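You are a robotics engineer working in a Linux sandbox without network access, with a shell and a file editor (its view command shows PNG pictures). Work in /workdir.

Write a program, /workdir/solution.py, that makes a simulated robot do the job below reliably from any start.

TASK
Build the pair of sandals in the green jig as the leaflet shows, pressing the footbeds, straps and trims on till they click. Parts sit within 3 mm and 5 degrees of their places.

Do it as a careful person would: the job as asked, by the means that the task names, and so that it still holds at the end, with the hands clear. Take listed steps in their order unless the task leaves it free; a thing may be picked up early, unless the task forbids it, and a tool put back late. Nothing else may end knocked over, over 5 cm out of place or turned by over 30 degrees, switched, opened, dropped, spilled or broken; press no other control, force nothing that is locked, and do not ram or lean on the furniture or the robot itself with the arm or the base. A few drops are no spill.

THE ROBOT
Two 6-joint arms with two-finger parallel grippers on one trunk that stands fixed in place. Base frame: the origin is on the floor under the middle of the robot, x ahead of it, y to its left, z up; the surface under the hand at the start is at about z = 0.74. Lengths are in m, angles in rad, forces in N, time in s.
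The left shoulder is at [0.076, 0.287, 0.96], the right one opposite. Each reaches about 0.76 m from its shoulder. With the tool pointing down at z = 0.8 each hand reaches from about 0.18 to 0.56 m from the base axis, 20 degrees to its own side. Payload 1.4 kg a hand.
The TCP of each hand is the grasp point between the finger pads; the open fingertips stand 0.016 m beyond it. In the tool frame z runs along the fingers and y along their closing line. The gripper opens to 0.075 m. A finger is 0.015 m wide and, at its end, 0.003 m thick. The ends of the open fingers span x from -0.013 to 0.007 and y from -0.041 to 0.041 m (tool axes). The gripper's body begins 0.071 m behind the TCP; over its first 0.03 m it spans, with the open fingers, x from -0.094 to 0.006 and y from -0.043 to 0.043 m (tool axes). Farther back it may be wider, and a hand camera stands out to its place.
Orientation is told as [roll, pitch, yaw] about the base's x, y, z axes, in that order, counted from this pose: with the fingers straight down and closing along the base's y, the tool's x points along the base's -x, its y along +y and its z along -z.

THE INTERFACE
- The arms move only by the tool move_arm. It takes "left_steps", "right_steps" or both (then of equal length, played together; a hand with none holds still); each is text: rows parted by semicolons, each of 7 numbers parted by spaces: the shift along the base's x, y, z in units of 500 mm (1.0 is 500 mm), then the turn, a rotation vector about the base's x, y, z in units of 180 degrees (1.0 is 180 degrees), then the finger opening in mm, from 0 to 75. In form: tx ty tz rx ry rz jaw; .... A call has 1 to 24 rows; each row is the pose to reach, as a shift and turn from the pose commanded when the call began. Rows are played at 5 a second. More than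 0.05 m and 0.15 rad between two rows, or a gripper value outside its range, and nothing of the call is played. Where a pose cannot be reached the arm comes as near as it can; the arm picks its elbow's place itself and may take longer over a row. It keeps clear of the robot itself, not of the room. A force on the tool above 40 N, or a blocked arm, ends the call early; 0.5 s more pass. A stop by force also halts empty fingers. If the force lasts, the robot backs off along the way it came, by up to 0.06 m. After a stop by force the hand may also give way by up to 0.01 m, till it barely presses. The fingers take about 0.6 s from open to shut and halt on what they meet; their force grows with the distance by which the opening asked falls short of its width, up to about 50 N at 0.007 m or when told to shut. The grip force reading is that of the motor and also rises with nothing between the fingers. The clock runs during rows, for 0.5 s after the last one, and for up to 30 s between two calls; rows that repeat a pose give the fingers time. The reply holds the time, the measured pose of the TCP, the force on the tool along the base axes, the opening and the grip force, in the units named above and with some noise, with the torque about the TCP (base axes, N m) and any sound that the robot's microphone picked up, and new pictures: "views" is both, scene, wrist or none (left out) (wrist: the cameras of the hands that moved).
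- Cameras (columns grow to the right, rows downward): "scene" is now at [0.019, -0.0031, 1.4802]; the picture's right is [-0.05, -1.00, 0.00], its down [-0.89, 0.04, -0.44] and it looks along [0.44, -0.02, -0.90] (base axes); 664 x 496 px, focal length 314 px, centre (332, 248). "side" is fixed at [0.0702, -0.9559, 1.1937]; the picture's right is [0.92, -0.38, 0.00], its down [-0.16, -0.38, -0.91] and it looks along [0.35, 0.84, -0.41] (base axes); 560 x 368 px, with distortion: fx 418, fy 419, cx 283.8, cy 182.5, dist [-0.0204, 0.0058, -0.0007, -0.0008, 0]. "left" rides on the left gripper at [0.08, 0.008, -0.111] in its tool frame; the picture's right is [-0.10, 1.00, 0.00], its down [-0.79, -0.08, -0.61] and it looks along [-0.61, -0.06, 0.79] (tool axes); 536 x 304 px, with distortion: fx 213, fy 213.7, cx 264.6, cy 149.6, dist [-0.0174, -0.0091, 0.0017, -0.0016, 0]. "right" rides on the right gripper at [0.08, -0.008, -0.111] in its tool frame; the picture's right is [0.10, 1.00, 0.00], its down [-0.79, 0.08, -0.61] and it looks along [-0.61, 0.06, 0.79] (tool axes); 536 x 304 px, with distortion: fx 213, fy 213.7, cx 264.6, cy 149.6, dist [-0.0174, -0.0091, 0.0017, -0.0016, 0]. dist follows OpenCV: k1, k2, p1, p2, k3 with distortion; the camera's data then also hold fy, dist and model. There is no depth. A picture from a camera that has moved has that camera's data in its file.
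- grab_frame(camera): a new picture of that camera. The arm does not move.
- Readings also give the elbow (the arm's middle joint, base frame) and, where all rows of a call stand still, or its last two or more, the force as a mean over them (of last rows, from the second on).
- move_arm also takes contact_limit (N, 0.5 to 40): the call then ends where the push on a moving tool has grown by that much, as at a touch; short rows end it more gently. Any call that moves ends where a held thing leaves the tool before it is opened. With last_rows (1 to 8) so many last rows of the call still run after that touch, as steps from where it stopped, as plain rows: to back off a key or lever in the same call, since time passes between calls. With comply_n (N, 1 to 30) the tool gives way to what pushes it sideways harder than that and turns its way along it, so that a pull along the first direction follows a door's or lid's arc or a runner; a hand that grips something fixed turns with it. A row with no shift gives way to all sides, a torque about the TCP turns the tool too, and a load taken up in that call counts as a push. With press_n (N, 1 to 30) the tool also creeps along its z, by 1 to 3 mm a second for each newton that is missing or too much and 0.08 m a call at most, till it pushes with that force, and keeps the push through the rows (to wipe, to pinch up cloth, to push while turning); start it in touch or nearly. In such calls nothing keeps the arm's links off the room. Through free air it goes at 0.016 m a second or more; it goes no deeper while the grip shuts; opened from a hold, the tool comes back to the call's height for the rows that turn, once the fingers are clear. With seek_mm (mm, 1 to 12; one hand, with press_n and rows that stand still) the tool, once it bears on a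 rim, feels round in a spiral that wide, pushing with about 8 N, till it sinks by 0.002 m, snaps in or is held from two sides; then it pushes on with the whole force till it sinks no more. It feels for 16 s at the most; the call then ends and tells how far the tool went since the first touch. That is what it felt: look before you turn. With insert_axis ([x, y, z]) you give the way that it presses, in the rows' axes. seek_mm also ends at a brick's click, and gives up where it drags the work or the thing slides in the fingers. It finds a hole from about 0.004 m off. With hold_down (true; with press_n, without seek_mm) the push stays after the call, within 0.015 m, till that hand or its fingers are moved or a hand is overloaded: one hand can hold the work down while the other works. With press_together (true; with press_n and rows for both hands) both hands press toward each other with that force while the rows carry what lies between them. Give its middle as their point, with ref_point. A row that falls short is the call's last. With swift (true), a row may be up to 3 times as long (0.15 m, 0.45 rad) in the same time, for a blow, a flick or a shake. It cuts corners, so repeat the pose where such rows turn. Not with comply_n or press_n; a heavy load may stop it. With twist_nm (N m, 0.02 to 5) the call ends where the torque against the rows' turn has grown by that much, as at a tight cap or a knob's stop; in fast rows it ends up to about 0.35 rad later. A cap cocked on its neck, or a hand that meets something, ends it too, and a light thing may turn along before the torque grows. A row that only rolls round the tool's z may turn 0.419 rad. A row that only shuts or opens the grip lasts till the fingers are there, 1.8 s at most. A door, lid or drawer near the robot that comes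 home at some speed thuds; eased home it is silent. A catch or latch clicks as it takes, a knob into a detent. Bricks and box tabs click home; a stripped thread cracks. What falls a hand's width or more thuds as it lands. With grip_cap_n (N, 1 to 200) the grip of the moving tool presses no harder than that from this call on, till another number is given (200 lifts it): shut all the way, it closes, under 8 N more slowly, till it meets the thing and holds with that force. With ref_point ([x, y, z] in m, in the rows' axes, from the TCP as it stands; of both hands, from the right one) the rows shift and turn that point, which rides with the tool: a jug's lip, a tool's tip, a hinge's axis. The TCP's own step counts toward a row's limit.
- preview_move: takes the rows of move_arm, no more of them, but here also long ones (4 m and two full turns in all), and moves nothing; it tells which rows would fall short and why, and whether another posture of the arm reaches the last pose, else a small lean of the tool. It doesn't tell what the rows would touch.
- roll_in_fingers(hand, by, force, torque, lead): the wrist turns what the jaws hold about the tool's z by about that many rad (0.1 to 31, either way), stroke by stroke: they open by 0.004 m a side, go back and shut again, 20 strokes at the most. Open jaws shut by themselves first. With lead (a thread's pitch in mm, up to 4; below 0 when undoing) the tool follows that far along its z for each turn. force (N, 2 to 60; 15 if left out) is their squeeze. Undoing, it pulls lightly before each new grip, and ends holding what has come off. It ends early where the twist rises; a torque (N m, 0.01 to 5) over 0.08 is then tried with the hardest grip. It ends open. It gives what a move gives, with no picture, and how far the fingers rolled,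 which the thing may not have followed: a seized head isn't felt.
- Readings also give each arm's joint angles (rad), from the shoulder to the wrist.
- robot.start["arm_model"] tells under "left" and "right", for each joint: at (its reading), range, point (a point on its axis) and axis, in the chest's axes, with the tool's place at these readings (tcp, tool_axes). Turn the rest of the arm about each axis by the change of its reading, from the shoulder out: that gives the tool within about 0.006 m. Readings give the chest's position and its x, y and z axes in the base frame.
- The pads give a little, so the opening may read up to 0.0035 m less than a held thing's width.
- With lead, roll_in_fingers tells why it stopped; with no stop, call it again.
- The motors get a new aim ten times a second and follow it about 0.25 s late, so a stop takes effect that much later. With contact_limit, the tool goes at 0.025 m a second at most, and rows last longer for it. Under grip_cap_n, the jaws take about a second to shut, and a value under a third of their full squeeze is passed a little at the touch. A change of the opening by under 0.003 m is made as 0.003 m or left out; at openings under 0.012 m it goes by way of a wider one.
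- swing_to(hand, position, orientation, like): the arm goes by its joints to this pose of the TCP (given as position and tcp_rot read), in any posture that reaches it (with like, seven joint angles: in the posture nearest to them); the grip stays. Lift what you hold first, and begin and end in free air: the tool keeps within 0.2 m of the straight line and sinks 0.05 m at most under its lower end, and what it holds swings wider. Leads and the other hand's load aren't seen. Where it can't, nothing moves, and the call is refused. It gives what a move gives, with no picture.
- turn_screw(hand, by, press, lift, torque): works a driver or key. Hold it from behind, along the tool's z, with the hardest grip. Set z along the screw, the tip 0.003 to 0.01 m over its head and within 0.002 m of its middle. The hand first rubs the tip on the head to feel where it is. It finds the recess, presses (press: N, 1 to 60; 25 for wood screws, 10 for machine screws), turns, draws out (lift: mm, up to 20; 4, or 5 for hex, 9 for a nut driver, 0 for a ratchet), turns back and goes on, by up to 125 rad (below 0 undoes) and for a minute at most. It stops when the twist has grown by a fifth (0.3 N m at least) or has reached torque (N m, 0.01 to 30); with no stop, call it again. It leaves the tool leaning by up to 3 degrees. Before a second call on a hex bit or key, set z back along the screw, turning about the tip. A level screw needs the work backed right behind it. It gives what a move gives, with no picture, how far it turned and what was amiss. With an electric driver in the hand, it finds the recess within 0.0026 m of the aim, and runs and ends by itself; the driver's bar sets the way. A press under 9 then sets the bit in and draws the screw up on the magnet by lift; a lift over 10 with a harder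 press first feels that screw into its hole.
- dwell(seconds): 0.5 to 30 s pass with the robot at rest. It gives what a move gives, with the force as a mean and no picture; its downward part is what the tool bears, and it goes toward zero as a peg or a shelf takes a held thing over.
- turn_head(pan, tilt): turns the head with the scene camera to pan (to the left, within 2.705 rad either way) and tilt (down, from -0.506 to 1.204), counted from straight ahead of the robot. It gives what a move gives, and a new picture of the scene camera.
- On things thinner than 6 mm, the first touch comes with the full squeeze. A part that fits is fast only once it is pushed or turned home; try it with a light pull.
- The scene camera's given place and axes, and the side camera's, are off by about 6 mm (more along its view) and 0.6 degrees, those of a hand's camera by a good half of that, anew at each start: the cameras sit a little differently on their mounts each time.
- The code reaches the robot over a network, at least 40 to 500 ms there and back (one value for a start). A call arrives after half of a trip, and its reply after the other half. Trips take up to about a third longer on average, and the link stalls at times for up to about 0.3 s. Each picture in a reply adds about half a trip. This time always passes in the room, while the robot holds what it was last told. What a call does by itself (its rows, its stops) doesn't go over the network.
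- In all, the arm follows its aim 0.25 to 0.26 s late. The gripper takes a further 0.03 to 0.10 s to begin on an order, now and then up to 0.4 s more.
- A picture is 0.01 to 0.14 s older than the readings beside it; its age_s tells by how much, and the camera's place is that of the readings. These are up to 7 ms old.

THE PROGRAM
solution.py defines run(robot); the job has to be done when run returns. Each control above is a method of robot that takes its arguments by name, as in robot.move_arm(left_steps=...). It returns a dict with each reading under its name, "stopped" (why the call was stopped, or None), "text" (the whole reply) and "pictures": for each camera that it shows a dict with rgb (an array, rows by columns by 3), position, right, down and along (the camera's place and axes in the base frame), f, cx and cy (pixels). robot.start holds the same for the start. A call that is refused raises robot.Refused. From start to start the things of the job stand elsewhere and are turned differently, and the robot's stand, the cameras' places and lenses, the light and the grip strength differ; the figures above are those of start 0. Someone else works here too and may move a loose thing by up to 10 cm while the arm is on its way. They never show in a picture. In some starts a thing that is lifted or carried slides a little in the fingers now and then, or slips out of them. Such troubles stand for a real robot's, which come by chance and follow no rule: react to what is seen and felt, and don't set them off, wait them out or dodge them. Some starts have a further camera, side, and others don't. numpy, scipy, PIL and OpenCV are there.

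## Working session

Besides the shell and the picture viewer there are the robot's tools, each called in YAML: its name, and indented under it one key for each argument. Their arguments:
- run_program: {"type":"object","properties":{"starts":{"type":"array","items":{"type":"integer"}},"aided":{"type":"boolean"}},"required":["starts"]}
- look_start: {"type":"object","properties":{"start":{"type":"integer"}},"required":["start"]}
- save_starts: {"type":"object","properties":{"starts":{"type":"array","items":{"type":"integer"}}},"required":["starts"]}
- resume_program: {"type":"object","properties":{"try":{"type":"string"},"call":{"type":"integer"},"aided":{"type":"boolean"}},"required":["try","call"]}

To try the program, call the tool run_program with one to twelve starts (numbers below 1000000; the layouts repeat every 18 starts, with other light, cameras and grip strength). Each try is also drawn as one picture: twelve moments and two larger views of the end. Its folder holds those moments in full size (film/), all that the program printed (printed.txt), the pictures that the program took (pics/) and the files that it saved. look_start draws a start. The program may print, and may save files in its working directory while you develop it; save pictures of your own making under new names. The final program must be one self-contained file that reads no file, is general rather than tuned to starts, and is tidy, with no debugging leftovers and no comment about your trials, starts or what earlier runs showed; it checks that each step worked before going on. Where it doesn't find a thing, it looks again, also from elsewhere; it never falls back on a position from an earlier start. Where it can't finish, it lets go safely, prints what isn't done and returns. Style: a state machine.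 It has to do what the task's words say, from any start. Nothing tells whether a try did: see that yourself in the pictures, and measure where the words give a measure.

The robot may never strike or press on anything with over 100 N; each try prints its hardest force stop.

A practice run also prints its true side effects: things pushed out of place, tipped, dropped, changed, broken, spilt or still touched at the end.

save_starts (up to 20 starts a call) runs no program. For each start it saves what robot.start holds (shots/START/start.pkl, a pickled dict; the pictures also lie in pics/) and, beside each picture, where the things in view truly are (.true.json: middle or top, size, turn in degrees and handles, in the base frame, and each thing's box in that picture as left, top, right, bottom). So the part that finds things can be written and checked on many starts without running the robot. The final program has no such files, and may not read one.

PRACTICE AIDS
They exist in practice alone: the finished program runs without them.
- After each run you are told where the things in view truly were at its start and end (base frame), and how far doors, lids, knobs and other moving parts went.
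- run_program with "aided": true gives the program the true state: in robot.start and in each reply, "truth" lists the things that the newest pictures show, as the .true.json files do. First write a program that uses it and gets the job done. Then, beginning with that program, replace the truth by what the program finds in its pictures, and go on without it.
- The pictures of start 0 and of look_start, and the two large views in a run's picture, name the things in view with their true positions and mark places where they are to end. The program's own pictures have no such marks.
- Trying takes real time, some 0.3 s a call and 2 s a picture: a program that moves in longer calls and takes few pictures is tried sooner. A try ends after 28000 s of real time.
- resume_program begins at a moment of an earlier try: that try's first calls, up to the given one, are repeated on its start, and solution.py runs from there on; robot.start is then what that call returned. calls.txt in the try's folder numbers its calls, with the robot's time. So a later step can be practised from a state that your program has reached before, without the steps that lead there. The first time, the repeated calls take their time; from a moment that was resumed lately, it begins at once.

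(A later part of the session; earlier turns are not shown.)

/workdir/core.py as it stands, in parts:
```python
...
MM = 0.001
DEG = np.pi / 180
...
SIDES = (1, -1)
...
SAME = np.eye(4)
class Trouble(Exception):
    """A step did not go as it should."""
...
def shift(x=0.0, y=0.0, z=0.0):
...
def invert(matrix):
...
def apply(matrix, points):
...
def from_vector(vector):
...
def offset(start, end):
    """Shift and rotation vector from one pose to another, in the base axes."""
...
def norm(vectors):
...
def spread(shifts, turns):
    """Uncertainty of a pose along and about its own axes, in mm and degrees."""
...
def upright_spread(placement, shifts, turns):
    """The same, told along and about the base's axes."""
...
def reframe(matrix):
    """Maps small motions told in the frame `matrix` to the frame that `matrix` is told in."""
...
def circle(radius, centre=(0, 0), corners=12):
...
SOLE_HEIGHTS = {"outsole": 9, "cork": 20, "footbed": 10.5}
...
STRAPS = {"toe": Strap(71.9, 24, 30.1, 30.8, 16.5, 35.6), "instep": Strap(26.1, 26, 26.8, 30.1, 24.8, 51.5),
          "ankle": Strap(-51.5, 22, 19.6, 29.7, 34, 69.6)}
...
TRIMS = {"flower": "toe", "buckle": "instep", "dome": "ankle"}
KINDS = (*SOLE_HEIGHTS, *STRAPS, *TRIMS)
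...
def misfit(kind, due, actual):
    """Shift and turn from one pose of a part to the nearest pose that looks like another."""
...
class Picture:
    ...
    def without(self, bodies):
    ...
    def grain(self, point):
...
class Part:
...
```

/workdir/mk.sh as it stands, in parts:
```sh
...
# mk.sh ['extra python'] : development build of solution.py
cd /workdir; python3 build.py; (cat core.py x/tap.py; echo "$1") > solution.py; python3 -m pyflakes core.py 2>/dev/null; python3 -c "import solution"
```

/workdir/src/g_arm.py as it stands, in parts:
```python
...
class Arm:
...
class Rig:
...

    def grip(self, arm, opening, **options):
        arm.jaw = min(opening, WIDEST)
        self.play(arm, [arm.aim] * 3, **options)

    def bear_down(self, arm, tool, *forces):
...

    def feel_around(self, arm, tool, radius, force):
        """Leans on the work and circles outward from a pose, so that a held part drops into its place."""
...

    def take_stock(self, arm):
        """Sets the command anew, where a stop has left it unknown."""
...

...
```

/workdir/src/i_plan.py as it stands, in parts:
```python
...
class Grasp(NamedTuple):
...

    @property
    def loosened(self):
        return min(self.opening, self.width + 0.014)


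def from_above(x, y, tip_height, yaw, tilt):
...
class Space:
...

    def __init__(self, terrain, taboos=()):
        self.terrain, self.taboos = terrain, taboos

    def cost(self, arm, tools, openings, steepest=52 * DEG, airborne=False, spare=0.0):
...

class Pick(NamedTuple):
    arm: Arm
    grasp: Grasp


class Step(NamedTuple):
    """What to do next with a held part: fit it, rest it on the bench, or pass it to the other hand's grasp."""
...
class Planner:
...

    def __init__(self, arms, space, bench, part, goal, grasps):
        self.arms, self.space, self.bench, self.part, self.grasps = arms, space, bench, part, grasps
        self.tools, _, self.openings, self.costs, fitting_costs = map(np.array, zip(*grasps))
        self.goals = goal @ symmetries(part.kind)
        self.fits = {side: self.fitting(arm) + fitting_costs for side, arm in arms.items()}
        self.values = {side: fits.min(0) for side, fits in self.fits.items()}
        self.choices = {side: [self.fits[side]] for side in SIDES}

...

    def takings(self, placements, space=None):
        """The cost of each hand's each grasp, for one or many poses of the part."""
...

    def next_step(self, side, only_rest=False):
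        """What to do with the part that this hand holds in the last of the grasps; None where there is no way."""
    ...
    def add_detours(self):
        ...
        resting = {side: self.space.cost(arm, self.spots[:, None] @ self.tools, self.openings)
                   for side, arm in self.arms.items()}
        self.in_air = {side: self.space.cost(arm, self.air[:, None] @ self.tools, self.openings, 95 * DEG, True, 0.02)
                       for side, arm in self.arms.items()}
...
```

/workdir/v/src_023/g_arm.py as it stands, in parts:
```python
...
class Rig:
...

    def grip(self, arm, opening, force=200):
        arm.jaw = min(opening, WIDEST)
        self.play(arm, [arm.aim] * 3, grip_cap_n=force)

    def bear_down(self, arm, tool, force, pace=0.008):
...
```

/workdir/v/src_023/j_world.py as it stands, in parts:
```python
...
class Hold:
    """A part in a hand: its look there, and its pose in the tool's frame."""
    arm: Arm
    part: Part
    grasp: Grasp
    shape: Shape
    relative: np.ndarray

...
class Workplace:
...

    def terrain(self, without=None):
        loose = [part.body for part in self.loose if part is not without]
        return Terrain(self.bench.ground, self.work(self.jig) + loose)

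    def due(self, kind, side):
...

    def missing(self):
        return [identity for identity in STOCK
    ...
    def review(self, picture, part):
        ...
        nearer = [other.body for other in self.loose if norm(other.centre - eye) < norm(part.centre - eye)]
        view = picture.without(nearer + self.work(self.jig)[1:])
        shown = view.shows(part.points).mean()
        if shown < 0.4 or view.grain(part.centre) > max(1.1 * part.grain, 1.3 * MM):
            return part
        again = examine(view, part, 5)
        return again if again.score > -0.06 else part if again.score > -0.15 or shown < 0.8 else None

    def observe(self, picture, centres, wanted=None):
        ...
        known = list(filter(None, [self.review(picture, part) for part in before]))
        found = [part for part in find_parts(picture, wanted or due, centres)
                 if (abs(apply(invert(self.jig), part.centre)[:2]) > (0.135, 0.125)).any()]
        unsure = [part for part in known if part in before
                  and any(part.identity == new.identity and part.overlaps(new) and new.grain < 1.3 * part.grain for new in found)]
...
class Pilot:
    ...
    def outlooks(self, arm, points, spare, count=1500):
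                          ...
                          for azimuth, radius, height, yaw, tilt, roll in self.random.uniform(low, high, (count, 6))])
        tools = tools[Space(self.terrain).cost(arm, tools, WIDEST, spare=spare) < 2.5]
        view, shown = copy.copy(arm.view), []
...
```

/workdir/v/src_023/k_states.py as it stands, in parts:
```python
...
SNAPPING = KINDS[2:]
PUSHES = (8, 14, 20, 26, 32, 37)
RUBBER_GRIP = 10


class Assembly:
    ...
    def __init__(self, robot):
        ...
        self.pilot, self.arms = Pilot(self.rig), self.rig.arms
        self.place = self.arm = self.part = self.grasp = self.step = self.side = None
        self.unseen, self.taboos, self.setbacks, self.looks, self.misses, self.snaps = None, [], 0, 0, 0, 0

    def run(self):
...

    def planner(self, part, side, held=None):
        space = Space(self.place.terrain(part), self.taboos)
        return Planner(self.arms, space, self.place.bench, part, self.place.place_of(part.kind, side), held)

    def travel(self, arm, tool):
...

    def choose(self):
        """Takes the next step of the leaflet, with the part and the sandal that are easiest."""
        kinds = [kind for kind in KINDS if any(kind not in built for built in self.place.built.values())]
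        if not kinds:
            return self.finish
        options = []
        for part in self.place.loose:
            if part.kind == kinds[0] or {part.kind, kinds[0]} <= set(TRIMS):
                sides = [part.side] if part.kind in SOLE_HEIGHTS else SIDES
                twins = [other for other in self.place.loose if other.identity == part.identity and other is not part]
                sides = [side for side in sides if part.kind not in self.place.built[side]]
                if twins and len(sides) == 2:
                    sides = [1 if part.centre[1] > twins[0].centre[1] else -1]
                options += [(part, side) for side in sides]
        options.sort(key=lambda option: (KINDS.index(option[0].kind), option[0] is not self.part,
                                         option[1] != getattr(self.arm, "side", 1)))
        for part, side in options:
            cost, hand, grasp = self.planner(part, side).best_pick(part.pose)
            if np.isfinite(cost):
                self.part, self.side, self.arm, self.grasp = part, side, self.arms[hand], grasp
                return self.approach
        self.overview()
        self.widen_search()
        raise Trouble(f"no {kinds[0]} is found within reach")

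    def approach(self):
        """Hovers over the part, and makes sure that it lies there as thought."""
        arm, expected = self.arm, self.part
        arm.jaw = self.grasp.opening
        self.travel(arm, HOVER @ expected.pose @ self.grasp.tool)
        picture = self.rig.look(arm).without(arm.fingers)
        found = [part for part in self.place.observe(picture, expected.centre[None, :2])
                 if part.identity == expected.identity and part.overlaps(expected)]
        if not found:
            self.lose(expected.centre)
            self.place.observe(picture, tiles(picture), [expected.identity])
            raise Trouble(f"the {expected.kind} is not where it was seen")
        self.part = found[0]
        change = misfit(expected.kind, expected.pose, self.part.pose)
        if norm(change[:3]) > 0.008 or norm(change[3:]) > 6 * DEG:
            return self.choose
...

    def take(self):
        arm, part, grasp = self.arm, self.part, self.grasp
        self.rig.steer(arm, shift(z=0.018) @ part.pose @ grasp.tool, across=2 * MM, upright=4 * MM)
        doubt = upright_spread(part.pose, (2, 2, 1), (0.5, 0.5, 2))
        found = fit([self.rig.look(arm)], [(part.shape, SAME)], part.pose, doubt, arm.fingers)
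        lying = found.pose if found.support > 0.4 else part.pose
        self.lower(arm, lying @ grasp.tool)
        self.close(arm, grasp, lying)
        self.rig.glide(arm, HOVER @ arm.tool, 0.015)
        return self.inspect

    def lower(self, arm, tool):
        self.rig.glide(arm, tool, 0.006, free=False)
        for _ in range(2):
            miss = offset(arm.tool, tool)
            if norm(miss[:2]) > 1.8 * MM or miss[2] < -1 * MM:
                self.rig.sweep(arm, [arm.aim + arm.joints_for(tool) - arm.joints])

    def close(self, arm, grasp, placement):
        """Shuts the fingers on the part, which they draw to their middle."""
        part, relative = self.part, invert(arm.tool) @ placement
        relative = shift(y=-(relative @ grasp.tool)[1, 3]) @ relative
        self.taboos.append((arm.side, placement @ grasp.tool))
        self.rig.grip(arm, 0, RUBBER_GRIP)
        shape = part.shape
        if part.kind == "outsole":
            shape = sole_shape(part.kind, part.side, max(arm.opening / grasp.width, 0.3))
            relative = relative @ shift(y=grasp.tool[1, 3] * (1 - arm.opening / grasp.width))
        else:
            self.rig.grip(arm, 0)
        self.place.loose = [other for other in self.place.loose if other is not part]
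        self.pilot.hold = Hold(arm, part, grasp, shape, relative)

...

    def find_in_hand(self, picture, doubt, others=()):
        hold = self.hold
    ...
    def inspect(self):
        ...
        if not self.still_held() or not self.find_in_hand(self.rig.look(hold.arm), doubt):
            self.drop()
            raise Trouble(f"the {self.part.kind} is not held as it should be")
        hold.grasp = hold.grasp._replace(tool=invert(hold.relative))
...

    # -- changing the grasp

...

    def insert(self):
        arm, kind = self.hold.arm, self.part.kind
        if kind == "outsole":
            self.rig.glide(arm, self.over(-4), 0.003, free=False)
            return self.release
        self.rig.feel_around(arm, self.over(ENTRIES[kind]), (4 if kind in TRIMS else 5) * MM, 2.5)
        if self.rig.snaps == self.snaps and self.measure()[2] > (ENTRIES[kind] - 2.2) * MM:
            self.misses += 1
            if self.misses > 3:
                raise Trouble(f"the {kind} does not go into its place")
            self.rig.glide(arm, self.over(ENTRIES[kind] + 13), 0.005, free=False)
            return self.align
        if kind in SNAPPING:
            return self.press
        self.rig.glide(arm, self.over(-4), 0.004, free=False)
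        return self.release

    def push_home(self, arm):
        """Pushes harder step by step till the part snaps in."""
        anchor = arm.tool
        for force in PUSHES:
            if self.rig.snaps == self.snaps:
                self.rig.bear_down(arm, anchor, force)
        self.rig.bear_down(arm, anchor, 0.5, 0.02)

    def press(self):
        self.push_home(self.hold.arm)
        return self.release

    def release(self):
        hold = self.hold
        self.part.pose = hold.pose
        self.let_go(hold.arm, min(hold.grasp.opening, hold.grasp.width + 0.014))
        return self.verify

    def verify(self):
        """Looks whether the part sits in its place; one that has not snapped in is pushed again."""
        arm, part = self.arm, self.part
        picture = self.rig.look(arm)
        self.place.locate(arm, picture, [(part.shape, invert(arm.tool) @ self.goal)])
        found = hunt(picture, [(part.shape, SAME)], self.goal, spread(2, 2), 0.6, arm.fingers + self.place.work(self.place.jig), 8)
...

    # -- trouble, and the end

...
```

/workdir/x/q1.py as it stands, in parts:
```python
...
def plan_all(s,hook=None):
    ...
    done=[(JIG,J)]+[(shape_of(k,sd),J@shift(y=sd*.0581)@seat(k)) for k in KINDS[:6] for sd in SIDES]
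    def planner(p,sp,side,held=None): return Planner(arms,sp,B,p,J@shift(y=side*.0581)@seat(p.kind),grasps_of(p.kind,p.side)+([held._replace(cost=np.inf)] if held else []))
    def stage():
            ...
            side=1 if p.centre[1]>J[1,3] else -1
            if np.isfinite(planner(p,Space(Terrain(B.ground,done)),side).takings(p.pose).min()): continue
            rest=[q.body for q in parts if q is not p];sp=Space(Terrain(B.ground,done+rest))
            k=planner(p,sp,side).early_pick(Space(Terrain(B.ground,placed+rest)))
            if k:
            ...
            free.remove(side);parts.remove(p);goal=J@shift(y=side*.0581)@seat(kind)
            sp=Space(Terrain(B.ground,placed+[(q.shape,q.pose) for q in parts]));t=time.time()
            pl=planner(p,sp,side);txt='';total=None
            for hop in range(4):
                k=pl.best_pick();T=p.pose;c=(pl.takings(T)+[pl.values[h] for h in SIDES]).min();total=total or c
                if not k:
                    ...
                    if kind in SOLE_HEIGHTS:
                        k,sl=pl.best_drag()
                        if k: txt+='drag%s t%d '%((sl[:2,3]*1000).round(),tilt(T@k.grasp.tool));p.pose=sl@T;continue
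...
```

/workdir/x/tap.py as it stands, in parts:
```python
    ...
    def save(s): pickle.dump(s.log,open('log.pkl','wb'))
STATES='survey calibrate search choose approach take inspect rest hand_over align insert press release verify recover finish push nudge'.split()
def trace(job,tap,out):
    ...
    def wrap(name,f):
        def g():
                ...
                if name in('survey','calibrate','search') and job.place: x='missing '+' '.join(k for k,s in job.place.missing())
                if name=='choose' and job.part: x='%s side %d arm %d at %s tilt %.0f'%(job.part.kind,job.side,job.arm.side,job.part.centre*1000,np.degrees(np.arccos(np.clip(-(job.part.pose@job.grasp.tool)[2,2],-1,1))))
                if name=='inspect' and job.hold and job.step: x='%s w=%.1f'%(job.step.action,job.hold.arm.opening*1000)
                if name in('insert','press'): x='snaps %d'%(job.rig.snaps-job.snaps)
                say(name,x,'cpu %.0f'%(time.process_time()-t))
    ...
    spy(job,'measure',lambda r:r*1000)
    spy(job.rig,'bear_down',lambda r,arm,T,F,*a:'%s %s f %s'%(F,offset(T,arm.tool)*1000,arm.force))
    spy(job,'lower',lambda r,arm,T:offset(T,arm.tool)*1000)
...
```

```bash
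cd /workdir && cat > /tmp/e3.py <<'E'
import sys;sys.path.insert(0,'/workdir')
from ed import *
sub('src/i_plan.py',('''    def __init__(self, terrain, taboos=()):
        self.terrain, self.taboos = terrain, taboos
''','''    def __init__(self, arms, terrain, taboos=()):
        self.arms, self.terrain, self.taboos = arms, terrain, taboos

    def takings(self, placements, grasps):
        """The cost of each hand's each grasp, for one or many poses of a part."""
        tools, _, openings, costs, _ = map(np.array, zip(*grasps))
        return costs + [self.cost(self.arms[side], placements[..., None, :, :] @ tools, openings) for side in SIDES]
'''),
('''    def __init__(self, arms, space, bench, part, goal, grasps):
        self.arms, self.space, self.bench, self.part, self.grasps = arms, space, bench, part, grasps
''','''    def __init__(self, space, bench, part, goal, grasps):
        self.arms, self.space, self.bench, self.part, self.grasps = space.arms, space, bench, part, grasps
'''),('for side, arm in arms.items()}\n        self.values','for side, arm in self.arms.items()}\n        self.values'))
cut('src/i_plan.py','    def takings(self, placements, space=None)','    def next_step','''    def cheapest(self, totals, grasps):
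        hand, grasp = np.unravel_index(totals.argmin(), totals.shape)
        return Pick(self.arms[SIDES[hand]], grasps[grasp]) if np.isfinite(totals.min()) else None

    def best_pick(self):
        """The first hand and grasp of the best way from where the part lies; None where there is no way."""
        takings = self.space.takings(self.part.pose, self.grasps)
        if (takings + [self.values[side] for side in SIDES]).min() > self.REST:
            self.add_detours()
        return self.cheapest(takings + [self.values[side] for side in SIDES], self.grasps)

    def early_pick(self, present):
        """The same for a part that is taken in the present space, and only moved to a better spot."""
        takings = present.takings(self.part.pose, self.grasps)
        if np.isfinite(takings).any():
            self.add_detours()
            takings += [self.choices[side][1].min(0, initial=np.inf) for side in SIDES]
        return self.cheapest(takings, self.grasps)

    def best_push(self):
        return self.cheapest(np.array([self.fits[side][0] for side in SIDES]), self.grasps)

    def best_drag(self):
        """A hand, its touch and a slide along the bench after which the part can be taken."""
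        self.add_detours()
        start, touches = self.part.pose, touches_of(self.part.kind, self.part.side)
        slides = np.array([shift(*end) for length in (0.06, 0.1) for end in circle(length, corners=16)])
        ends = slides @ start
        onward = (self.space.takings(ends, self.grasps) + [self.values[side][None] for side in SIDES]).min((0, 2))
        for share in (0.3, 0.6, 1):
            onward[~self.bare(start + share * (ends - start), 4 * MM)] = np.inf
        totals = self.space.takings(start, touches)[:, None] + self.space.takings(ends, touches) + 2 * onward[:, None]
        best = totals.min((0, 2)).argmin()
        pick = self.cheapest(totals[:, best], touches)
        return pick and pick._replace(slide=complex(*slides[best, :2, 3]))

''')
sub('src/i_plan.py',('''class Pick(NamedTuple):
    arm: Arm
    grasp: Grasp
''','''class Pick(NamedTuple):
    """How to get at a part; with a slide, it is only dragged that far along x and y."""
    arm: Arm
    grasp: Grasp
    slide: complex = 0
'''))
cut('src/g_arm.py','    def feel_around','    def take_stock','''    def stroke(self, arm, tool, points, force):
        """Leans on the work at a pose, and goes through points (x + yj) around it."""
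        slack, before, aims = arm.slack, arm.joints, []
        for row, point in enumerate([0, 0, 0, *points]):
            joints = arm.joints_for(shift(point.real, point.imag) @ tool)
            slack, before = np.clip(slack + (joints - before) / BACKLASH, -1, 1), joints
            aims.append(arm.pushing_aim(joints, slack, force * min(row / 2, 1)))
        self.play(arm, aims)

    def feel_around(self, arm, tool, radius):
        """Circles outward from a pose, so that a held part drops into its place."""
        turns = np.arange(19)
        ring = np.exp(2j * np.pi * turns / 6.5) * radius * (0.35 + 0.65 * (turns + 1) / len(turns))
        self.stroke(arm, tool, [*ring, 0, 0], 2.5)

''')
sub('src/g_arm.py',('''    def grip(self, arm, opening, **options):
        arm.jaw = min(opening, WIDEST)
        self.play(arm, [arm.aim] * 3, **options)
''','''    def grip(self, arm, opening, force=200):
        arm.jaw = min(opening, WIDEST)
        self.play(arm, [arm.aim] * 3, grip_cap_n=force)
'''))
sub('src/j_world.py',('Space(self.terrain).cost','Space(self.rig.arms, self.terrain).cost'),
('''    def terrain(self, without=None):
        loose = [part.body for part in self.loose if part is not without]
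        return Terrain(self.bench.ground, self.work(self.jig) + loose)
''','''    def terrain(self, without=(), kinds=None):
        loose = [part.body for part in self.loose if part not in without]
        return Terrain(self.bench.ground, self.work(self.jig, kinds) + loose)

    def on_jig(self, part):
        return (abs(apply(invert(self.jig), part.centre)[:2]) < (0.135, 0.125)).all()

    def forget(self, part):
        self.loose = [other for other in self.loose if other is not part]
'''),
('''        view = picture.without(nearer + self.work(self.jig)[1:])
''','''        view = picture.without(nearer if self.on_jig(part) else nearer + self.work(self.jig)[1:])
'''),
('''        again = examine(view, part, 5)
        return again if again.score > -0.06 else part if again.score > -0.15 or shown < 0.8 else None
''','''        if self.on_jig(part):
            found = hunt(view, [(part.shape, SAME)], part.pose, spread(2, 3), 0.6, self.work(self.jig), 6)
            return Part(*part.identity, found.pose, 1, view.grain(part.centre)) if found.support > 0.4 else part
        again = examine(view, part, 5)
        if again.score > -0.06 or again.support > 0.7:
            return again
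        return part if again.score > -0.15 or again.support > 0.55 or shown < 0.8 else None
'''),
('''        found = [part for part in find_parts(picture, wanted or due, centres)
                 if (abs(apply(invert(self.jig), part.centre)[:2]) > (0.135, 0.125)).any()]
''','''        found = [part for part in find_parts(picture, wanted or due, centres) if not self.on_jig(part)]
'''))
f='src/k_states.py'
sub(f,('''PUSHES = (8, 14, 20, 26, 32, 37)
RUBBER_GRIP = 10
''','''LEANING, PUSHES = 6, (11, 16, 22, 28, 34)
'''),
('''        self.place = self.arm = self.part = self.grasp = self.step = self.side = None
        self.unseen, self.taboos, self.setbacks, self.looks, self.misses, self.snaps = None, [], 0, 0, 0, 0
''','''        self.place = self.spots = self.unseen = self.arm = self.part = self.side = self.pick = self.step = None
        self.early, self.taboos = False, []
        self.setbacks = self.looks = self.misses = self.pushes = self.snaps = 0
'''),
('''    def planner(self, part, side, held=None):
        space = Space(self.place.terrain(part), self.taboos)
        return Planner(self.arms, space, self.place.bench, part, self.place.place_of(part.kind, side), held)
''','''    def space(self, without, finished=False):
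        """The room for the hands as it is, or as it will be once the straps stand on the sandals."""
        return Space(self.arms, self.place.terrain(without, (*SOLE_HEIGHTS, *STRAPS) if finished else None), self.taboos)

    def planner(self, grasps=None):
        part = self.part
        held = [self.hold.grasp._replace(tool=invert(self.hold.relative), cost=np.inf)] if self.hold else []
        return Planner(self.space([part], self.early), self.place.bench, part, self.goal,
                       grasps or grasps_of(*part.identity) + held)
'''))
cut(f,'    def choose(self):','    def take(self):','''    def choose(self):
        """Takes the next step of the leaflet, with the part and the sandal that are easiest."""
        kinds = [kind for kind in KINDS if any(kind not in built for built in self.place.built.values())]
        if not kinds:
            return self.finish
        for self.part, self.side, self.early, way in self.options(kinds[0]):
            self.pick = way(self.planner())
            if self.pick:
                self.arm = self.pick.arm
                return self.approach
        self.overview()
        self.widen_search()
        raise Trouble(f"no {kinds[0]} is found within reach")

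    def options(self, kind):
        """What may be done next, the most pressing first: part, sandal, whether it is too early, and the way to plan."""
        due = [(part, side) for part in self.place.loose if part.kind == kind or {part.kind, kind} <= set(TRIMS)
               for side in self.place.sides_for(part)]
        due.sort(key=lambda option: (not self.place.on_jig(option[0]), KINDS.index(option[0].kind),
                                     option[0] is not self.part, option[1] != getattr(self.arm, "side", 1)))
        if kind not in TRIMS:
            later = self.space(self.place.loose, finished=True)
            for part in self.place.loose:
                if part.kind in TRIMS and not np.isfinite(later.takings(part.pose, grasps_of(*part.identity))).any():
                    yield part, self.place.sides_for(part)[0], True, lambda plan: plan.early_pick(self.space([plan.part]))
        yield from ((part, side, False, Planner.best_pick) for part, side in due)
        yield from ((part, side, False, Planner.best_drag) for part, side in due if kind in ("cork", "footbed"))

    def approach(self):
        """Hovers over the part, and makes sure that it lies there as thought."""
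        arm, expected, grasp = self.arm, self.part, self.pick.grasp
        arm.jaw = grasp.opening
        self.travel(arm, HOVER @ expected.pose @ grasp.tool)
        picture = self.rig.look(arm).without(arm.fingers)
        found = [part for part in self.place.observe(picture, expected.centre[None, :2])
                 if part.identity == expected.identity and part.overlaps(expected)]
        if not found:
            self.taboos.append((arm.side, expected.pose @ grasp.tool))
            self.lose(expected.centre)
            self.place.observe(picture, tiles(picture), [expected.identity])
            raise Trouble(f"the {expected.kind} is not where it was seen")
        self.part = found[0]
        change = misfit(expected.kind, expected.pose, self.part.pose)
        if norm(change[:3]) > 0.008 or norm(change[3:]) > 6 * DEG:
            return self.choose
        self.part.pose = expected.pose @ from_vector(change)
        return self.drag if self.pick.slide else self.take

    def lose(self, where):
        self.place.forget(self.part)
        self.pilot.hold = None
        self.widen_search(where)

    def drag(self):
        """Draws a part nearer with the fingertips on its top."""
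        arm, tool = self.arm, self.part.pose @ self.pick.grasp.tool
        self.rig.steer(arm, shift(z=6 * MM) @ tool, 3 * MM, 3 * MM)
        self.rig.stroke(arm, tool, np.linspace(0, self.pick.slide, 20), LEANING)
        way = offset(tool, arm.tool)
        self.rig.glide(arm, HOVER @ arm.tool, 0.015)
        self.part.pose = shift(*way[:2]) @ self.part.pose
        self.setbacks += 1
        return self.choose

''')
cut(f,'    def take(self):','    def find_in_hand','''    def take(self):
        arm, part, grasp = self.arm, self.part, self.pick.grasp
        self.rig.steer(arm, shift(z=0.018) @ part.pose @ grasp.tool, across=2 * MM, upright=4 * MM)
        doubt = upright_spread(part.pose, (2, 2, 1), (0.5, 0.5, 2))
        found = fit([self.rig.look(arm)], [(part.shape, SAME)], part.pose, doubt, arm.fingers + self.place.work(self.place.jig))
        lying = found.pose if found.support > 0.4 else part.pose
        self.lower(arm, lying @ grasp.tool)
        self.close(arm, grasp, lying)
        self.rig.glide(arm, HOVER @ arm.tool, 0.015)
        return self.inspect

    def lower(self, arm, tool):
        self.rig.glide(arm, tool, 0.006, free=False)
        for _ in range(2):
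            miss = offset(arm.tool, tool)
            if norm(miss[:2]) > 1.8 * MM or miss[2] < -1 * MM:
                self.rig.sweep(arm, [arm.aim + arm.joints_for(tool) - arm.joints])

    def close(self, arm, grasp, placement):
        """Shuts the fingers on the part, gently at first, as they draw it to their middle."""
        relative = invert(arm.tool) @ placement
        self.taboos.append((arm.side, placement @ grasp.tool))
        self.rig.grip(arm, 0, 10)
        self.rig.grip(arm, 0)
        self.place.forget(self.part)
        self.pilot.hold = Hold(arm, self.part.shape, grasp, shift(y=-(relative @ grasp.tool)[1, 3]) @ relative)

    def still_held(self):
        width = self.hold.grasp.width
        return max(width - 8 * MM, 0.6 * MM) < self.hold.arm.opening < width + 6 * MM

''')
cut(f,'    def find_in_hand','    # -- changing the grasp','''    def find_in_hand(self, picture, doubt, others=(), tries=0):
        hold = self.hold
        bodies, others = [(hold.shape, SAME)], hold.arm.fingers + list(others)
        found = fit([picture], bodies, hold.pose, doubt, others)
        if tries and found.support < 0.55:
            found = max(found, hunt(picture, bodies, hold.pose, 3 * doubt, 0.6, others, tries), key=lambda one: one.support)
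        if found.support > 0.3:
            hold.relative = invert(hold.arm.tool) @ found.pose
        return found.support > 0.3

    def inspect(self):
        """Finds how the part sits in the fingers, and plans the way on from there."""
        hold = self.hold
        doubt = reframe(invert(hold.relative)) @ spread((2, 0.7, 2), (1.5, 4, 2))
        if not self.still_held() or not self.find_in_hand(self.rig.look(hold.arm), doubt, tries=15):
            self.put_aside()
            raise Trouble(f"the {self.part.kind} is not held as it should be")
        self.step = self.planner().next_step(hold.arm.side, self.early)
        if self.step is None:
            self.put_aside()
            raise Trouble(f"there is no way to go on with the {self.part.kind}")
        self.misses, self.pushes, self.snaps = 0, 0, self.rig.snaps
        return {"fit": self.align, "rest": self.rest, "pass": self.hand_over}[self.step.action]

    def put_aside(self):
        """Sets whatever is between the fingers down on a bare spot, and lets go."""
        arm, hold = self.hold.arm, self.hold
        tool = self.planner().last_resort(arm, hold.pose) if arm.opening > 0.6 * MM else None
        if tool is not None:
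            self.travel(arm, HOVER @ tool)
            self.rig.glide(arm, tool, 0.01, free=False)
        self.lose(hold.pose[:3, 3])
        self.let_go(arm, hold.grasp.opening)

    def let_go(self, arm, opening):
        arm.load = np.zeros(6)
        self.rig.grip(arm, opening)
        self.pilot.hold = None
        self.rig.glide(arm, HOVER @ arm.tool, 0.01)

''')
cut(f,'    def insert(self):','    # -- trouble, and the end','''    def insert(self):
        arm, kind = self.hold.arm, self.part.kind
        self.rig.feel_around(arm, self.over(ENTRIES[kind]), (5 if kind in ("cork", "footbed", *STRAPS) else 3.5) * MM)
        if not self.snapped and self.measure()[2] > (ENTRIES[kind] - 2.2) * MM:
            self.misses += 1
            if self.misses > 3:
                raise Trouble(f"the {kind} does not go into its place")
            self.rig.glide(arm, self.over(ENTRIES[kind] + 13), 0.005, free=False)
            return self.align
        if kind in SNAPPING:
            return self.press
        self.rig.glide(arm, self.over(-4), 0.004, free=False)
        return self.release

    def push_home(self, arm):
        """Pushes in short strokes, harder each time, till the part snaps in or the arm can do no more."""
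        anchor = arm.tool
        try:
            self.rig.bear_down(arm, anchor, LEANING)
            for force in PUSHES:
                if not self.snapped:
                    self.rig.bear_down(arm, anchor, force, LEANING)
            self.rig.bear_down(arm, anchor, 0.5)
        except Trouble:
            self.rig.take_stock(arm)

    def press(self):
        self.push_home(self.hold.arm)
        return self.release

    def release(self):
        hold = self.hold
        self.part = Part(*self.part.identity, hold.pose, 1, 1 * MM)
        self.place.loose.append(self.part)
        self.let_go(hold.arm, hold.grasp.loosened)
        return self.verify

    def find_in_place(self):
        """Finds the part that has been let go on its sandal; returns whether it did."""
        arm, part = self.arm, self.part
        picture = self.rig.look(arm)
        self.place.locate(arm, picture, [(part.shape, invert(arm.tool) @ self.goal)])
        found = hunt(picture, [(part.shape, SAME)], self.goal, spread(2, 2), 0.6, arm.fingers + self.place.work(self.place.jig), 8)
        part.pose = found.pose
        return found.support > 0.3

    def verify(self):
        """Looks whether the part sits in its place; one that has not snapped in is pushed again."""
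        part, seen = self.part, self.find_in_place()
        miss = misfit(part.kind, self.goal, part.pose)
        if not self.snapped and (not seen or norm(miss[:2]) > 2.5 * MM or miss[2] > 4 * MM or norm(miss[3:5]) > 4 * DEG):
            if not seen:
                self.lose(part.centre)
            raise Trouble(f"the {part.kind} does not sit in its place")
        if part.kind in SNAPPING and not self.snapped:
            return self.push
        if part.kind == "outsole":
            self.place.outsoles[self.side] = self.place.outsoles[self.side] @ from_vector(miss * (1, 1, 0, 0, 0, 1))
        self.place.forget(part)
        self.place.built[self.side].append(part.kind)
        self.setbacks, self.taboos = 0, []
        return self.search

    def push(self):
        """Pushes a part home with the fingertips, in the posture in which an arm is strongest."""
        pick = self.planner(touches_of(*self.part.identity)).best_push()
        self.pushes += 1
        if not pick or self.pushes > 2:
            raise Trouble(f"the {self.part.kind} has not snapped in")
        self.arm = arm = pick.arm
        arm.jaw = pick.grasp.opening
        self.taboos.append((arm.side, self.goal @ pick.grasp.tool))
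        self.travel(arm, HOVER @ self.goal @ pick.grasp.tool)
        self.rig.steer(arm, shift(z=0.018) @ self.goal @ pick.grasp.tool, 2 * MM, 3 * MM)
        tool = (self.part.pose if self.find_in_place() else self.goal) @ pick.grasp.tool
        self.rig.steer(arm, shift(z=5 * MM) @ tool, 0.8 * MM, 2.5 * MM)
        self.rig.stroke(arm, tool, [0], 2.5)
        self.push_home(arm)
        self.let_go(arm, arm.jaw)
        return self.verify

''')
sub(f,('''    def space(self, without''','''    @property
    def snapped(self):
        return self.rig.snaps > self.snaps

    def space(self, without'''),('            self.drop()\n        if self.place:','            self.put_aside()\n        if self.place:'))
sub('src/j_world.py',('''    """A part in a hand: its look there, and its pose in the tool's frame."""
    arm: Arm
    part: Part
    grasp: Grasp
    shape: Shape
''','''    """A part in a hand, with its pose in the tool's frame."""
    arm: Arm
    shape: Shape
    grasp: Grasp
'''),('''    def missing(self):''','''    def sides_for(self, part):
        """The sandals that a part may go to; of two like parts, the one more to the left goes to the left."""
        sides = [side for side in ([part.side] if part.kind in SOLE_HEIGHTS else SIDES) if part.kind not in self.built[side]]
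        twins = [other for other in self.loose if other.identity == part.identity and other is not part]
        return [1 if part.centre[1] > twins[0].centre[1] else -1] if twins and len(sides) == 2 else sides

    def missing(self):'''))
sub('x/tap.py',("push nudge'","push drag'"),("job.part.pose@job.grasp.tool","job.part.pose@job.pick.grasp.tool"),("if name=='choose' and job.part: x='%s side","if name=='choose' and job.pick: x=('EARLY ' if job.early else '')+'%s side"),
("lambda r,arm,T,F,*a:'%s %s f %s'%(F,","lambda r,arm,T,F,*a:'%s snaps %d %s f %s'%(F,job.snapped,"),("if name in('insert','press'):","if name=='verify': x='%s'%(misfit(job.part.kind,job.goal,job.part.pose)*1000)\n                if name in('insert','press','push'):"))
sub('x/q1.py',('Planner(arms,sp,B','Planner(sp,B'),('if np.isfinite(planner(p,Space(Terrain(B.ground,done)),side).takings(p.pose).min()): continue','if np.isfinite(Space(arms,Terrain(B.ground,done)).takings(p.pose,grasps_of(*p.identity)).min()): continue'),
('sp=Space(Terrain(B.ground,done+rest))','sp=Space(arms,Terrain(B.ground,done+rest))'),('early_pick(Space(','early_pick(Space(arms,'),('sp=Space(Terrain(B.ground,placed+[','sp=Space(arms,Terrain(B.ground,placed+['),('pl.takings(T)','sp.takings(T,pl.grasps)'),
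('k,sl=pl.best_drag()','k=pl.best_drag();sl=k and shift(k.slide.real,k.slide.imag)'))
E
python3 /tmp/e3.py && ./mk.sh && grep -n "self.grasp\b\|hold.part\|drop(" src/k_states.py; cd x && OMP_NUM_THREADS=1 python3 q1.py 11
```

```text
11 [551. -30.] 18s co:L29 r29 L37 f37(10) | fo:FAIL[627. 485.]drag[-92. -38.] t37 L20 f19(inf) | to:L0 r0 R14 p68/65 f45(18) | in:R0 p44/36 r8 R27 f27(15) | fl:L44 f44(6)
```

run_program:
  starts: [3,7,11,12]
  aided: true

```text
start 3: the program ran to its end; ended at 1407 s after 805 calls; force stops 0; side effects: none; picture: runs/027_start3/film.png
truly, at the start (base frame, m): left outsole middle [0.447, 0.193, 0.757], turned -79.0 degrees; left cork platform middle [0.468, -0.3, 0.75], turned -90.0 degrees; right outsole middle [0.457, -0.181, 0.757], turned -88.0 degrees; right cork platform middle [0.52, 0.337, 0.75], turned -86.0 degrees; left footbed middle [0.567, 0.485, 0.745], turned -76.0 degrees; toe strap middle [0.269, 0.359, 0.752], turned -57.0 degrees; leather flower middle [0.353, 0.355, 0.745], turned 125.0 degrees; instep strap middle [0.295, 0.244, 0.769], turned -90.0 degrees; dress buckle middle [0.251, 0.257, 0.744], turned 88.0 degrees; ankle strap middle [0.262, 0.515, 0.751], turned -52.0 degrees; dome stud middle [0.278, 0.043, 0.746], turned -61.0 degrees; right footbed middle [0.567, -0.418, 0.745], turned -97.0 degrees; toe strap middle [0.269, -0.173, 0.752], turned -64.0 degrees; leather flower middle [0.313, -0.363, 0.745], turned 131.0 degrees; instep strap middle [0.375, -0.522, 0.753], turned 178.0 degrees; dress buckle middle [0.267, 0.148, 0.744], turned -23.0 degrees
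truly, at the end (base frame, m): left outsole middle [0.449, 0.079, 0.765], turned -90.0 degrees; left cork platform middle [0.449, 0.08, 0.767], turned -90.0 degrees; right outsole middle [0.449, -0.039, 0.765], turned -90.0 degrees; right cork platform middle [0.448, -0.04, 0.767], turned -90.0 degrees; left footbed middle [0.449, 0.079, 0.783], turned -90.0 degrees; toe strap middle [0.52, 0.078, 0.801], turned -91.0 degrees; leather flower middle [0.353, 0.355, 0.745], turned 125.0 degrees; instep strap middle [0.468, 0.188, 0.769], turned -66.0 degrees; dress buckle middle [0.251, 0.257, 0.744], turned 88.0 degrees; ankle strap middle [0.262, 0.515, 0.751], turned -52.0 degrees; dome stud middle [0.278, 0.043, 0.746], turned -61.0 degrees; right footbed middle [0.449, -0.039, 0.783], turned -90.0 degrees; toe strap middle [0.52, -0.039, 0.801], turned -90.0 degrees; leather flower middle [0.313, -0.363, 0.745], turned 131.0 degrees; instep strap middle [0.475, -0.039, 0.809], turned -90.0 degrees; dress buckle middle [0.267, 0.148, 0.744], turned -23.0 degrees
Setback: the cork does not go into its place
Setback: the cork does not go into its place
Setback: the cork does not sit in its place
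Setback: the instep is not where it was seen
Setback: the instep does not go into its place
Setback: the instep does not go into its place
Setback: the instep does not go into its place
Setback: the instep does not go into its place
Setback: the instep does not go into its place
Setback: the instep does not go into its place
Setback: the instep does not go into its place
Setback: the instep does not go into its place
Setback: the instep does not go into its place
Not built in: left instep, left ankle, right ankle, left flower, right flower, left buckle, right buckle, left dome, right dome

start 7: the program ran to its end; ended at 686 s after 416 calls; force stops 0; side effects: none; picture: runs/027_start7/film.png
truly, at the start (base frame, m): left outsole middle [0.565, 0.1, 0.757], turned -95.0 degrees; left cork platform middle [0.526, -0.41, 0.75], turned -88.0 degrees; right outsole middle [0.584, -0.279, 0.757], turned -96.0 degrees; right cork platform middle [0.545, 0.216, 0.75], turned -91.0 degrees; left footbed middle [0.598, 0.367, 0.745], turned -88.0 degrees; toe strap middle [0.43, 0.421, 0.752], turned 94.0 degrees; leather flower middle [0.386, 0.065, 0.745], turned 106.0 degrees; instep strap middle [0.292, 0.25, 0.753], turned 100.0 degrees; dress buckle middle [0.312, 0.026, 0.744], turned -58.0 degrees; ankle strap middle [0.39, 0.334, 0.751], turned 78.0 degrees; dome stud middle [0.353, 0.21, 0.746], turned 8.0 degrees; right footbed middle [0.518, -0.515, 0.745], turned -90.0 degrees; toe strap middle [0.348, -0.537, 0.752], turned -15.0 degrees; leather flower middle [0.386, -0.328, 0.745], turned -154.0 degrees; instep strap middle [0.343, -0.626, 0.753], turned 166.0 degrees; dress buckle middle [0.318, -0.166, 0.744], turned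 176.0 degrees
truly, at the end (base frame, m): left outsole middle [0.5, -0.022, 0.765], turned -90.0 degrees; left cork platform middle [0.499, -0.281, 0.75], turned -112.0 degrees; right outsole middle [0.499, -0.139, 0.765], turned -91.0 degrees; right cork platform middle [0.5, -0.139, 0.767], turned -91.0 degrees; left footbed middle [0.598, 0.367, 0.745], turned -88.0 degrees; toe strap middle [0.43, 0.421, 0.752], turned 94.0 degrees; leather flower middle [0.386, 0.065, 0.745], turned 106.0 degrees; instep strap middle [0.292, 0.25, 0.753], turned 100.0 degrees; dress buckle middle [0.312, 0.026, 0.744], turned -58.0 degrees; ankle strap middle [0.39, 0.334, 0.751], turned 78.0 degrees; dome stud middle [0.353, 0.21, 0.746], turned 8.0 degrees; right footbed middle [0.518, -0.515, 0.745], turned -90.0 degrees; toe strap middle [0.348, -0.537, 0.752], turned -15.0 degrees; leather flower middle [0.386, -0.328, 0.745], turned -154.0 degrees; instep strap middle [0.343, -0.626, 0.753], turned 166.0 degrees; dress buckle middle [0.318, -0.166, 0.744], turned 176.0 degrees
Setback: the cork does not sit in its place
Setback: the cork does not sit in its place
Setback: the cork does not sit in its place
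Setback: the cork does not sit in its place
Setback: the cork does not sit in its place
Setback: the cork does not go into its place
Setback: the cork does not go into its place
Setback: the cork does not go into its place
Setback: the cork does not go into its place
Not built in: left cork, left footbed, right footbed, left toe, right toe, left instep, right instep, left ankle, right ankle, left flower, right flower, left buckle, right buckle, left dome, right dome

start 11: the program ran to its end; ended at 3532 s after 1596 calls; force stops 0; side effects: none; picture: runs/027_start11/film.png
truly, at the start (base frame, m): left outsole middle [0.568, 0.175, 0.757], turned -90.0 degrees; left cork platform middle [0.55, -0.335, 0.75], turned -93.0 degrees; right outsole middle [0.551, -0.216, 0.757], turned -89.0 degrees; right cork platform middle [0.607, 0.286, 0.75], turned 93.0 degrees; left footbed middle [0.627, 0.485, 0.745], turned -155.0 degrees; toe strap middle [0.36, 0.439, 0.752], turned 168.0 degrees; leather flower middle [0.401, 0.08, 0.745], turned -70.0 degrees; instep strap middle [0.347, 0.219, 0.753], turned -87.0 degrees; dress buckle middle [0.41, 0.184, 0.744], turned -143.0 degrees; ankle strap middle [0.461, 0.419, 0.751], turned -57.0 degrees; dome stud middle [0.341, -0.144, 0.746], turned 134.0 degrees; right footbed middle [0.614, -0.498, 0.745], turned -94.0 degrees; toe strap middle [0.393, -0.24, 0.752], turned -87.0 degrees; leather flower middle [0.35, -0.046, 0.745], turned 105.0 degrees; instep strap middle [0.371, -0.365, 0.753], turned 18.0 degrees; dress buckle middle [0.343, 0.007, 0.744], turned 8.0 degrees
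truly, at the end (base frame, m): left outsole middle [0.549, 0.029, 0.765], turned -90.0 degrees; left cork platform middle [0.548, 0.029, 0.767], turned -90.0 degrees; right outsole middle [0.549, -0.087, 0.765], turned -90.0 degrees; right cork platform middle [0.55, -0.087, 0.767], turned -90.0 degrees; left footbed middle [0.549, 0.029, 0.783], turned -89.0 degrees; toe strap middle [0.62, 0.029, 0.801], turned 91.0 degrees; leather flower middle [0.62, 0.029, 0.824], turned -86.0 degrees; instep strap middle [0.575, 0.028, 0.809], turned -89.0 degrees; dress buckle middle [0.575, 0.029, 0.838], turned -87.0 degrees; ankle strap middle [0.497, 0.028, 0.818], turned 90.0 degrees; dome stud middle [0.498, -0.087, 0.858], turned 57.0 degrees; right footbed middle [0.549, -0.087, 0.783], turned -90.0 degrees; toe strap middle [0.621, -0.087, 0.801], turned -91.0 degrees; leather flower middle [0.621, -0.087, 0.823], turned 32.0 degrees; instep strap middle [0.575, -0.086, 0.809], turned 90.0 degrees; dress buckle middle [0.537, -0.081, 0.793], turned -93.0 degrees
Setback: the outsole does not go into its place
Setback: the outsole does not sit in its place
Setback: the cork does not sit in its place
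Setback: the cork does not sit in its place
Setback: the cork does not sit in its place
Setback: the cork does not sit in its place
Setback: the cork does not sit in its place
Setback: the flower does not go into its place
Setback: there is no way to go on with the flower
Setback: the buckle does not go into its place
Setback: the buckle does not go into its place
Setback: the buckle does not go into its place
Setback: there is no way to go on with the buckle
Setback: the buckle is not where it was seen
Setback: the buckle does not sit in its place
Setback: the dome does not go into its place
Setback: the dome does not go into its place
Setback: the dome does not go into its place
Setback: the dome does not sit in its place
Setback: no flower is found within reach
Setback: no flower is found within reach
Setback: no flower is found within reach
Setback: no flower is found within reach
Setback: no flower is found within reach
Setback: no flower is found within reach
Setback: no flower is found within reach
Setback: no flower is found within reach
Setback: no flower is found within reach
Not built in: left flower, right buckle, left dome

start 12: the program ran to its end; ended at 216 s after 83 calls; force stops 0; side effects: none; picture: runs/027_start12/film.png
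truly, at the start (base frame, m): left outsole middle [0.37, 0.137, 0.757], turned -89.0 degrees; left cork platform middle [0.417, -0.353, 0.75], turned 97.0 degrees; right outsole middle [0.403, -0.229, 0.757], turned -88.0 degrees; right cork platform middle [0.453, 0.288, 0.75], turned 99.0 degrees; left footbed middle [0.419, 0.495, 0.745], turned 20.0 degrees; toe strap middle [0.267, 0.251, 0.752], turned 130.0 degrees; leather flower middle [0.179, 0.279, 0.745], turned 157.0 degrees; instep strap middle [0.198, 0.161, 0.753], turned 175.0 degrees; dress buckle middle [0.193, -0.149, 0.744], turned -30.0 degrees; ankle strap middle [0.232, 0.439, 0.751], turned 74.0 degrees; dome stud middle [0.245, 0.354, 0.746], turned -133.0 degrees; right footbed middle [0.357, -0.517, 0.745], turned 108.0 degrees; toe strap middle [0.213, -0.27, 0.752], turned 22.0 degrees; leather flower middle [0.208, -0.343, 0.745], turned -177.0 degrees; instep strap middle [0.182, -0.447, 0.753], turned 91.0 degrees; dress buckle middle [0.18, 0.012, 0.744], turned 141.0 degrees
truly, at the end (base frame, m): left outsole middle [0.37, 0.137, 0.757], turned -89.0 degrees; left cork platform middle [0.504, -0.362, 0.75], turned 96.0 degrees; right outsole middle [0.403, -0.229, 0.757], turned -88.0 degrees; right cork platform middle [0.453, 0.288, 0.75], turned 99.0 degrees; left footbed middle [0.419, 0.495, 0.745], turned 20.0 degrees; toe strap middle [0.267, 0.251, 0.752], turned 130.0 degrees; leather flower middle [0.179, 0.279, 0.745], turned 157.0 degrees; instep strap middle [0.198, 0.161, 0.753], turned 175.0 degrees; dress buckle middle [0.257, -0.452, 0.744], turned -85.0 degrees; ankle strap middle [0.232, 0.439, 0.751], turned 74.0 degrees; dome stud middle [0.245,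 0.354, 0.746], turned -133.0 degrees; right footbed middle [0.357, -0.517, 0.745], turned 108.0 degrees; toe strap middle [0.213, -0.27, 0.752], turned 22.0 degrees; leather flower middle [0.208, -0.343, 0.745], turned -177.0 degrees; instep strap middle [0.182, -0.447, 0.753], turned 91.0 degrees; dress buckle middle [0.18, 0.012, 0.744], turned 141.0 degrees
Setback: the right arm fell short of its aim
Setback: the right arm fell short of its aim
Setback: the right arm fell short of its aim
Setback: the right arm fell short of its aim
Setback: the right arm fell short of its aim
Setback: the right arm fell short of its aim
Setback: the right arm fell short of its aim
Setback: the right arm fell short of its aim
Setback: the right arm fell short of its aim
Setback: the right arm fell short of its aim
Not built in: left outsole, right outsole, left cork, right cork, left footbed, right footbed, left toe, right toe, left instep, right instep, left ankle, right ankle, left flower, right flower, left buckle, right buckle, left dome, right dome
```

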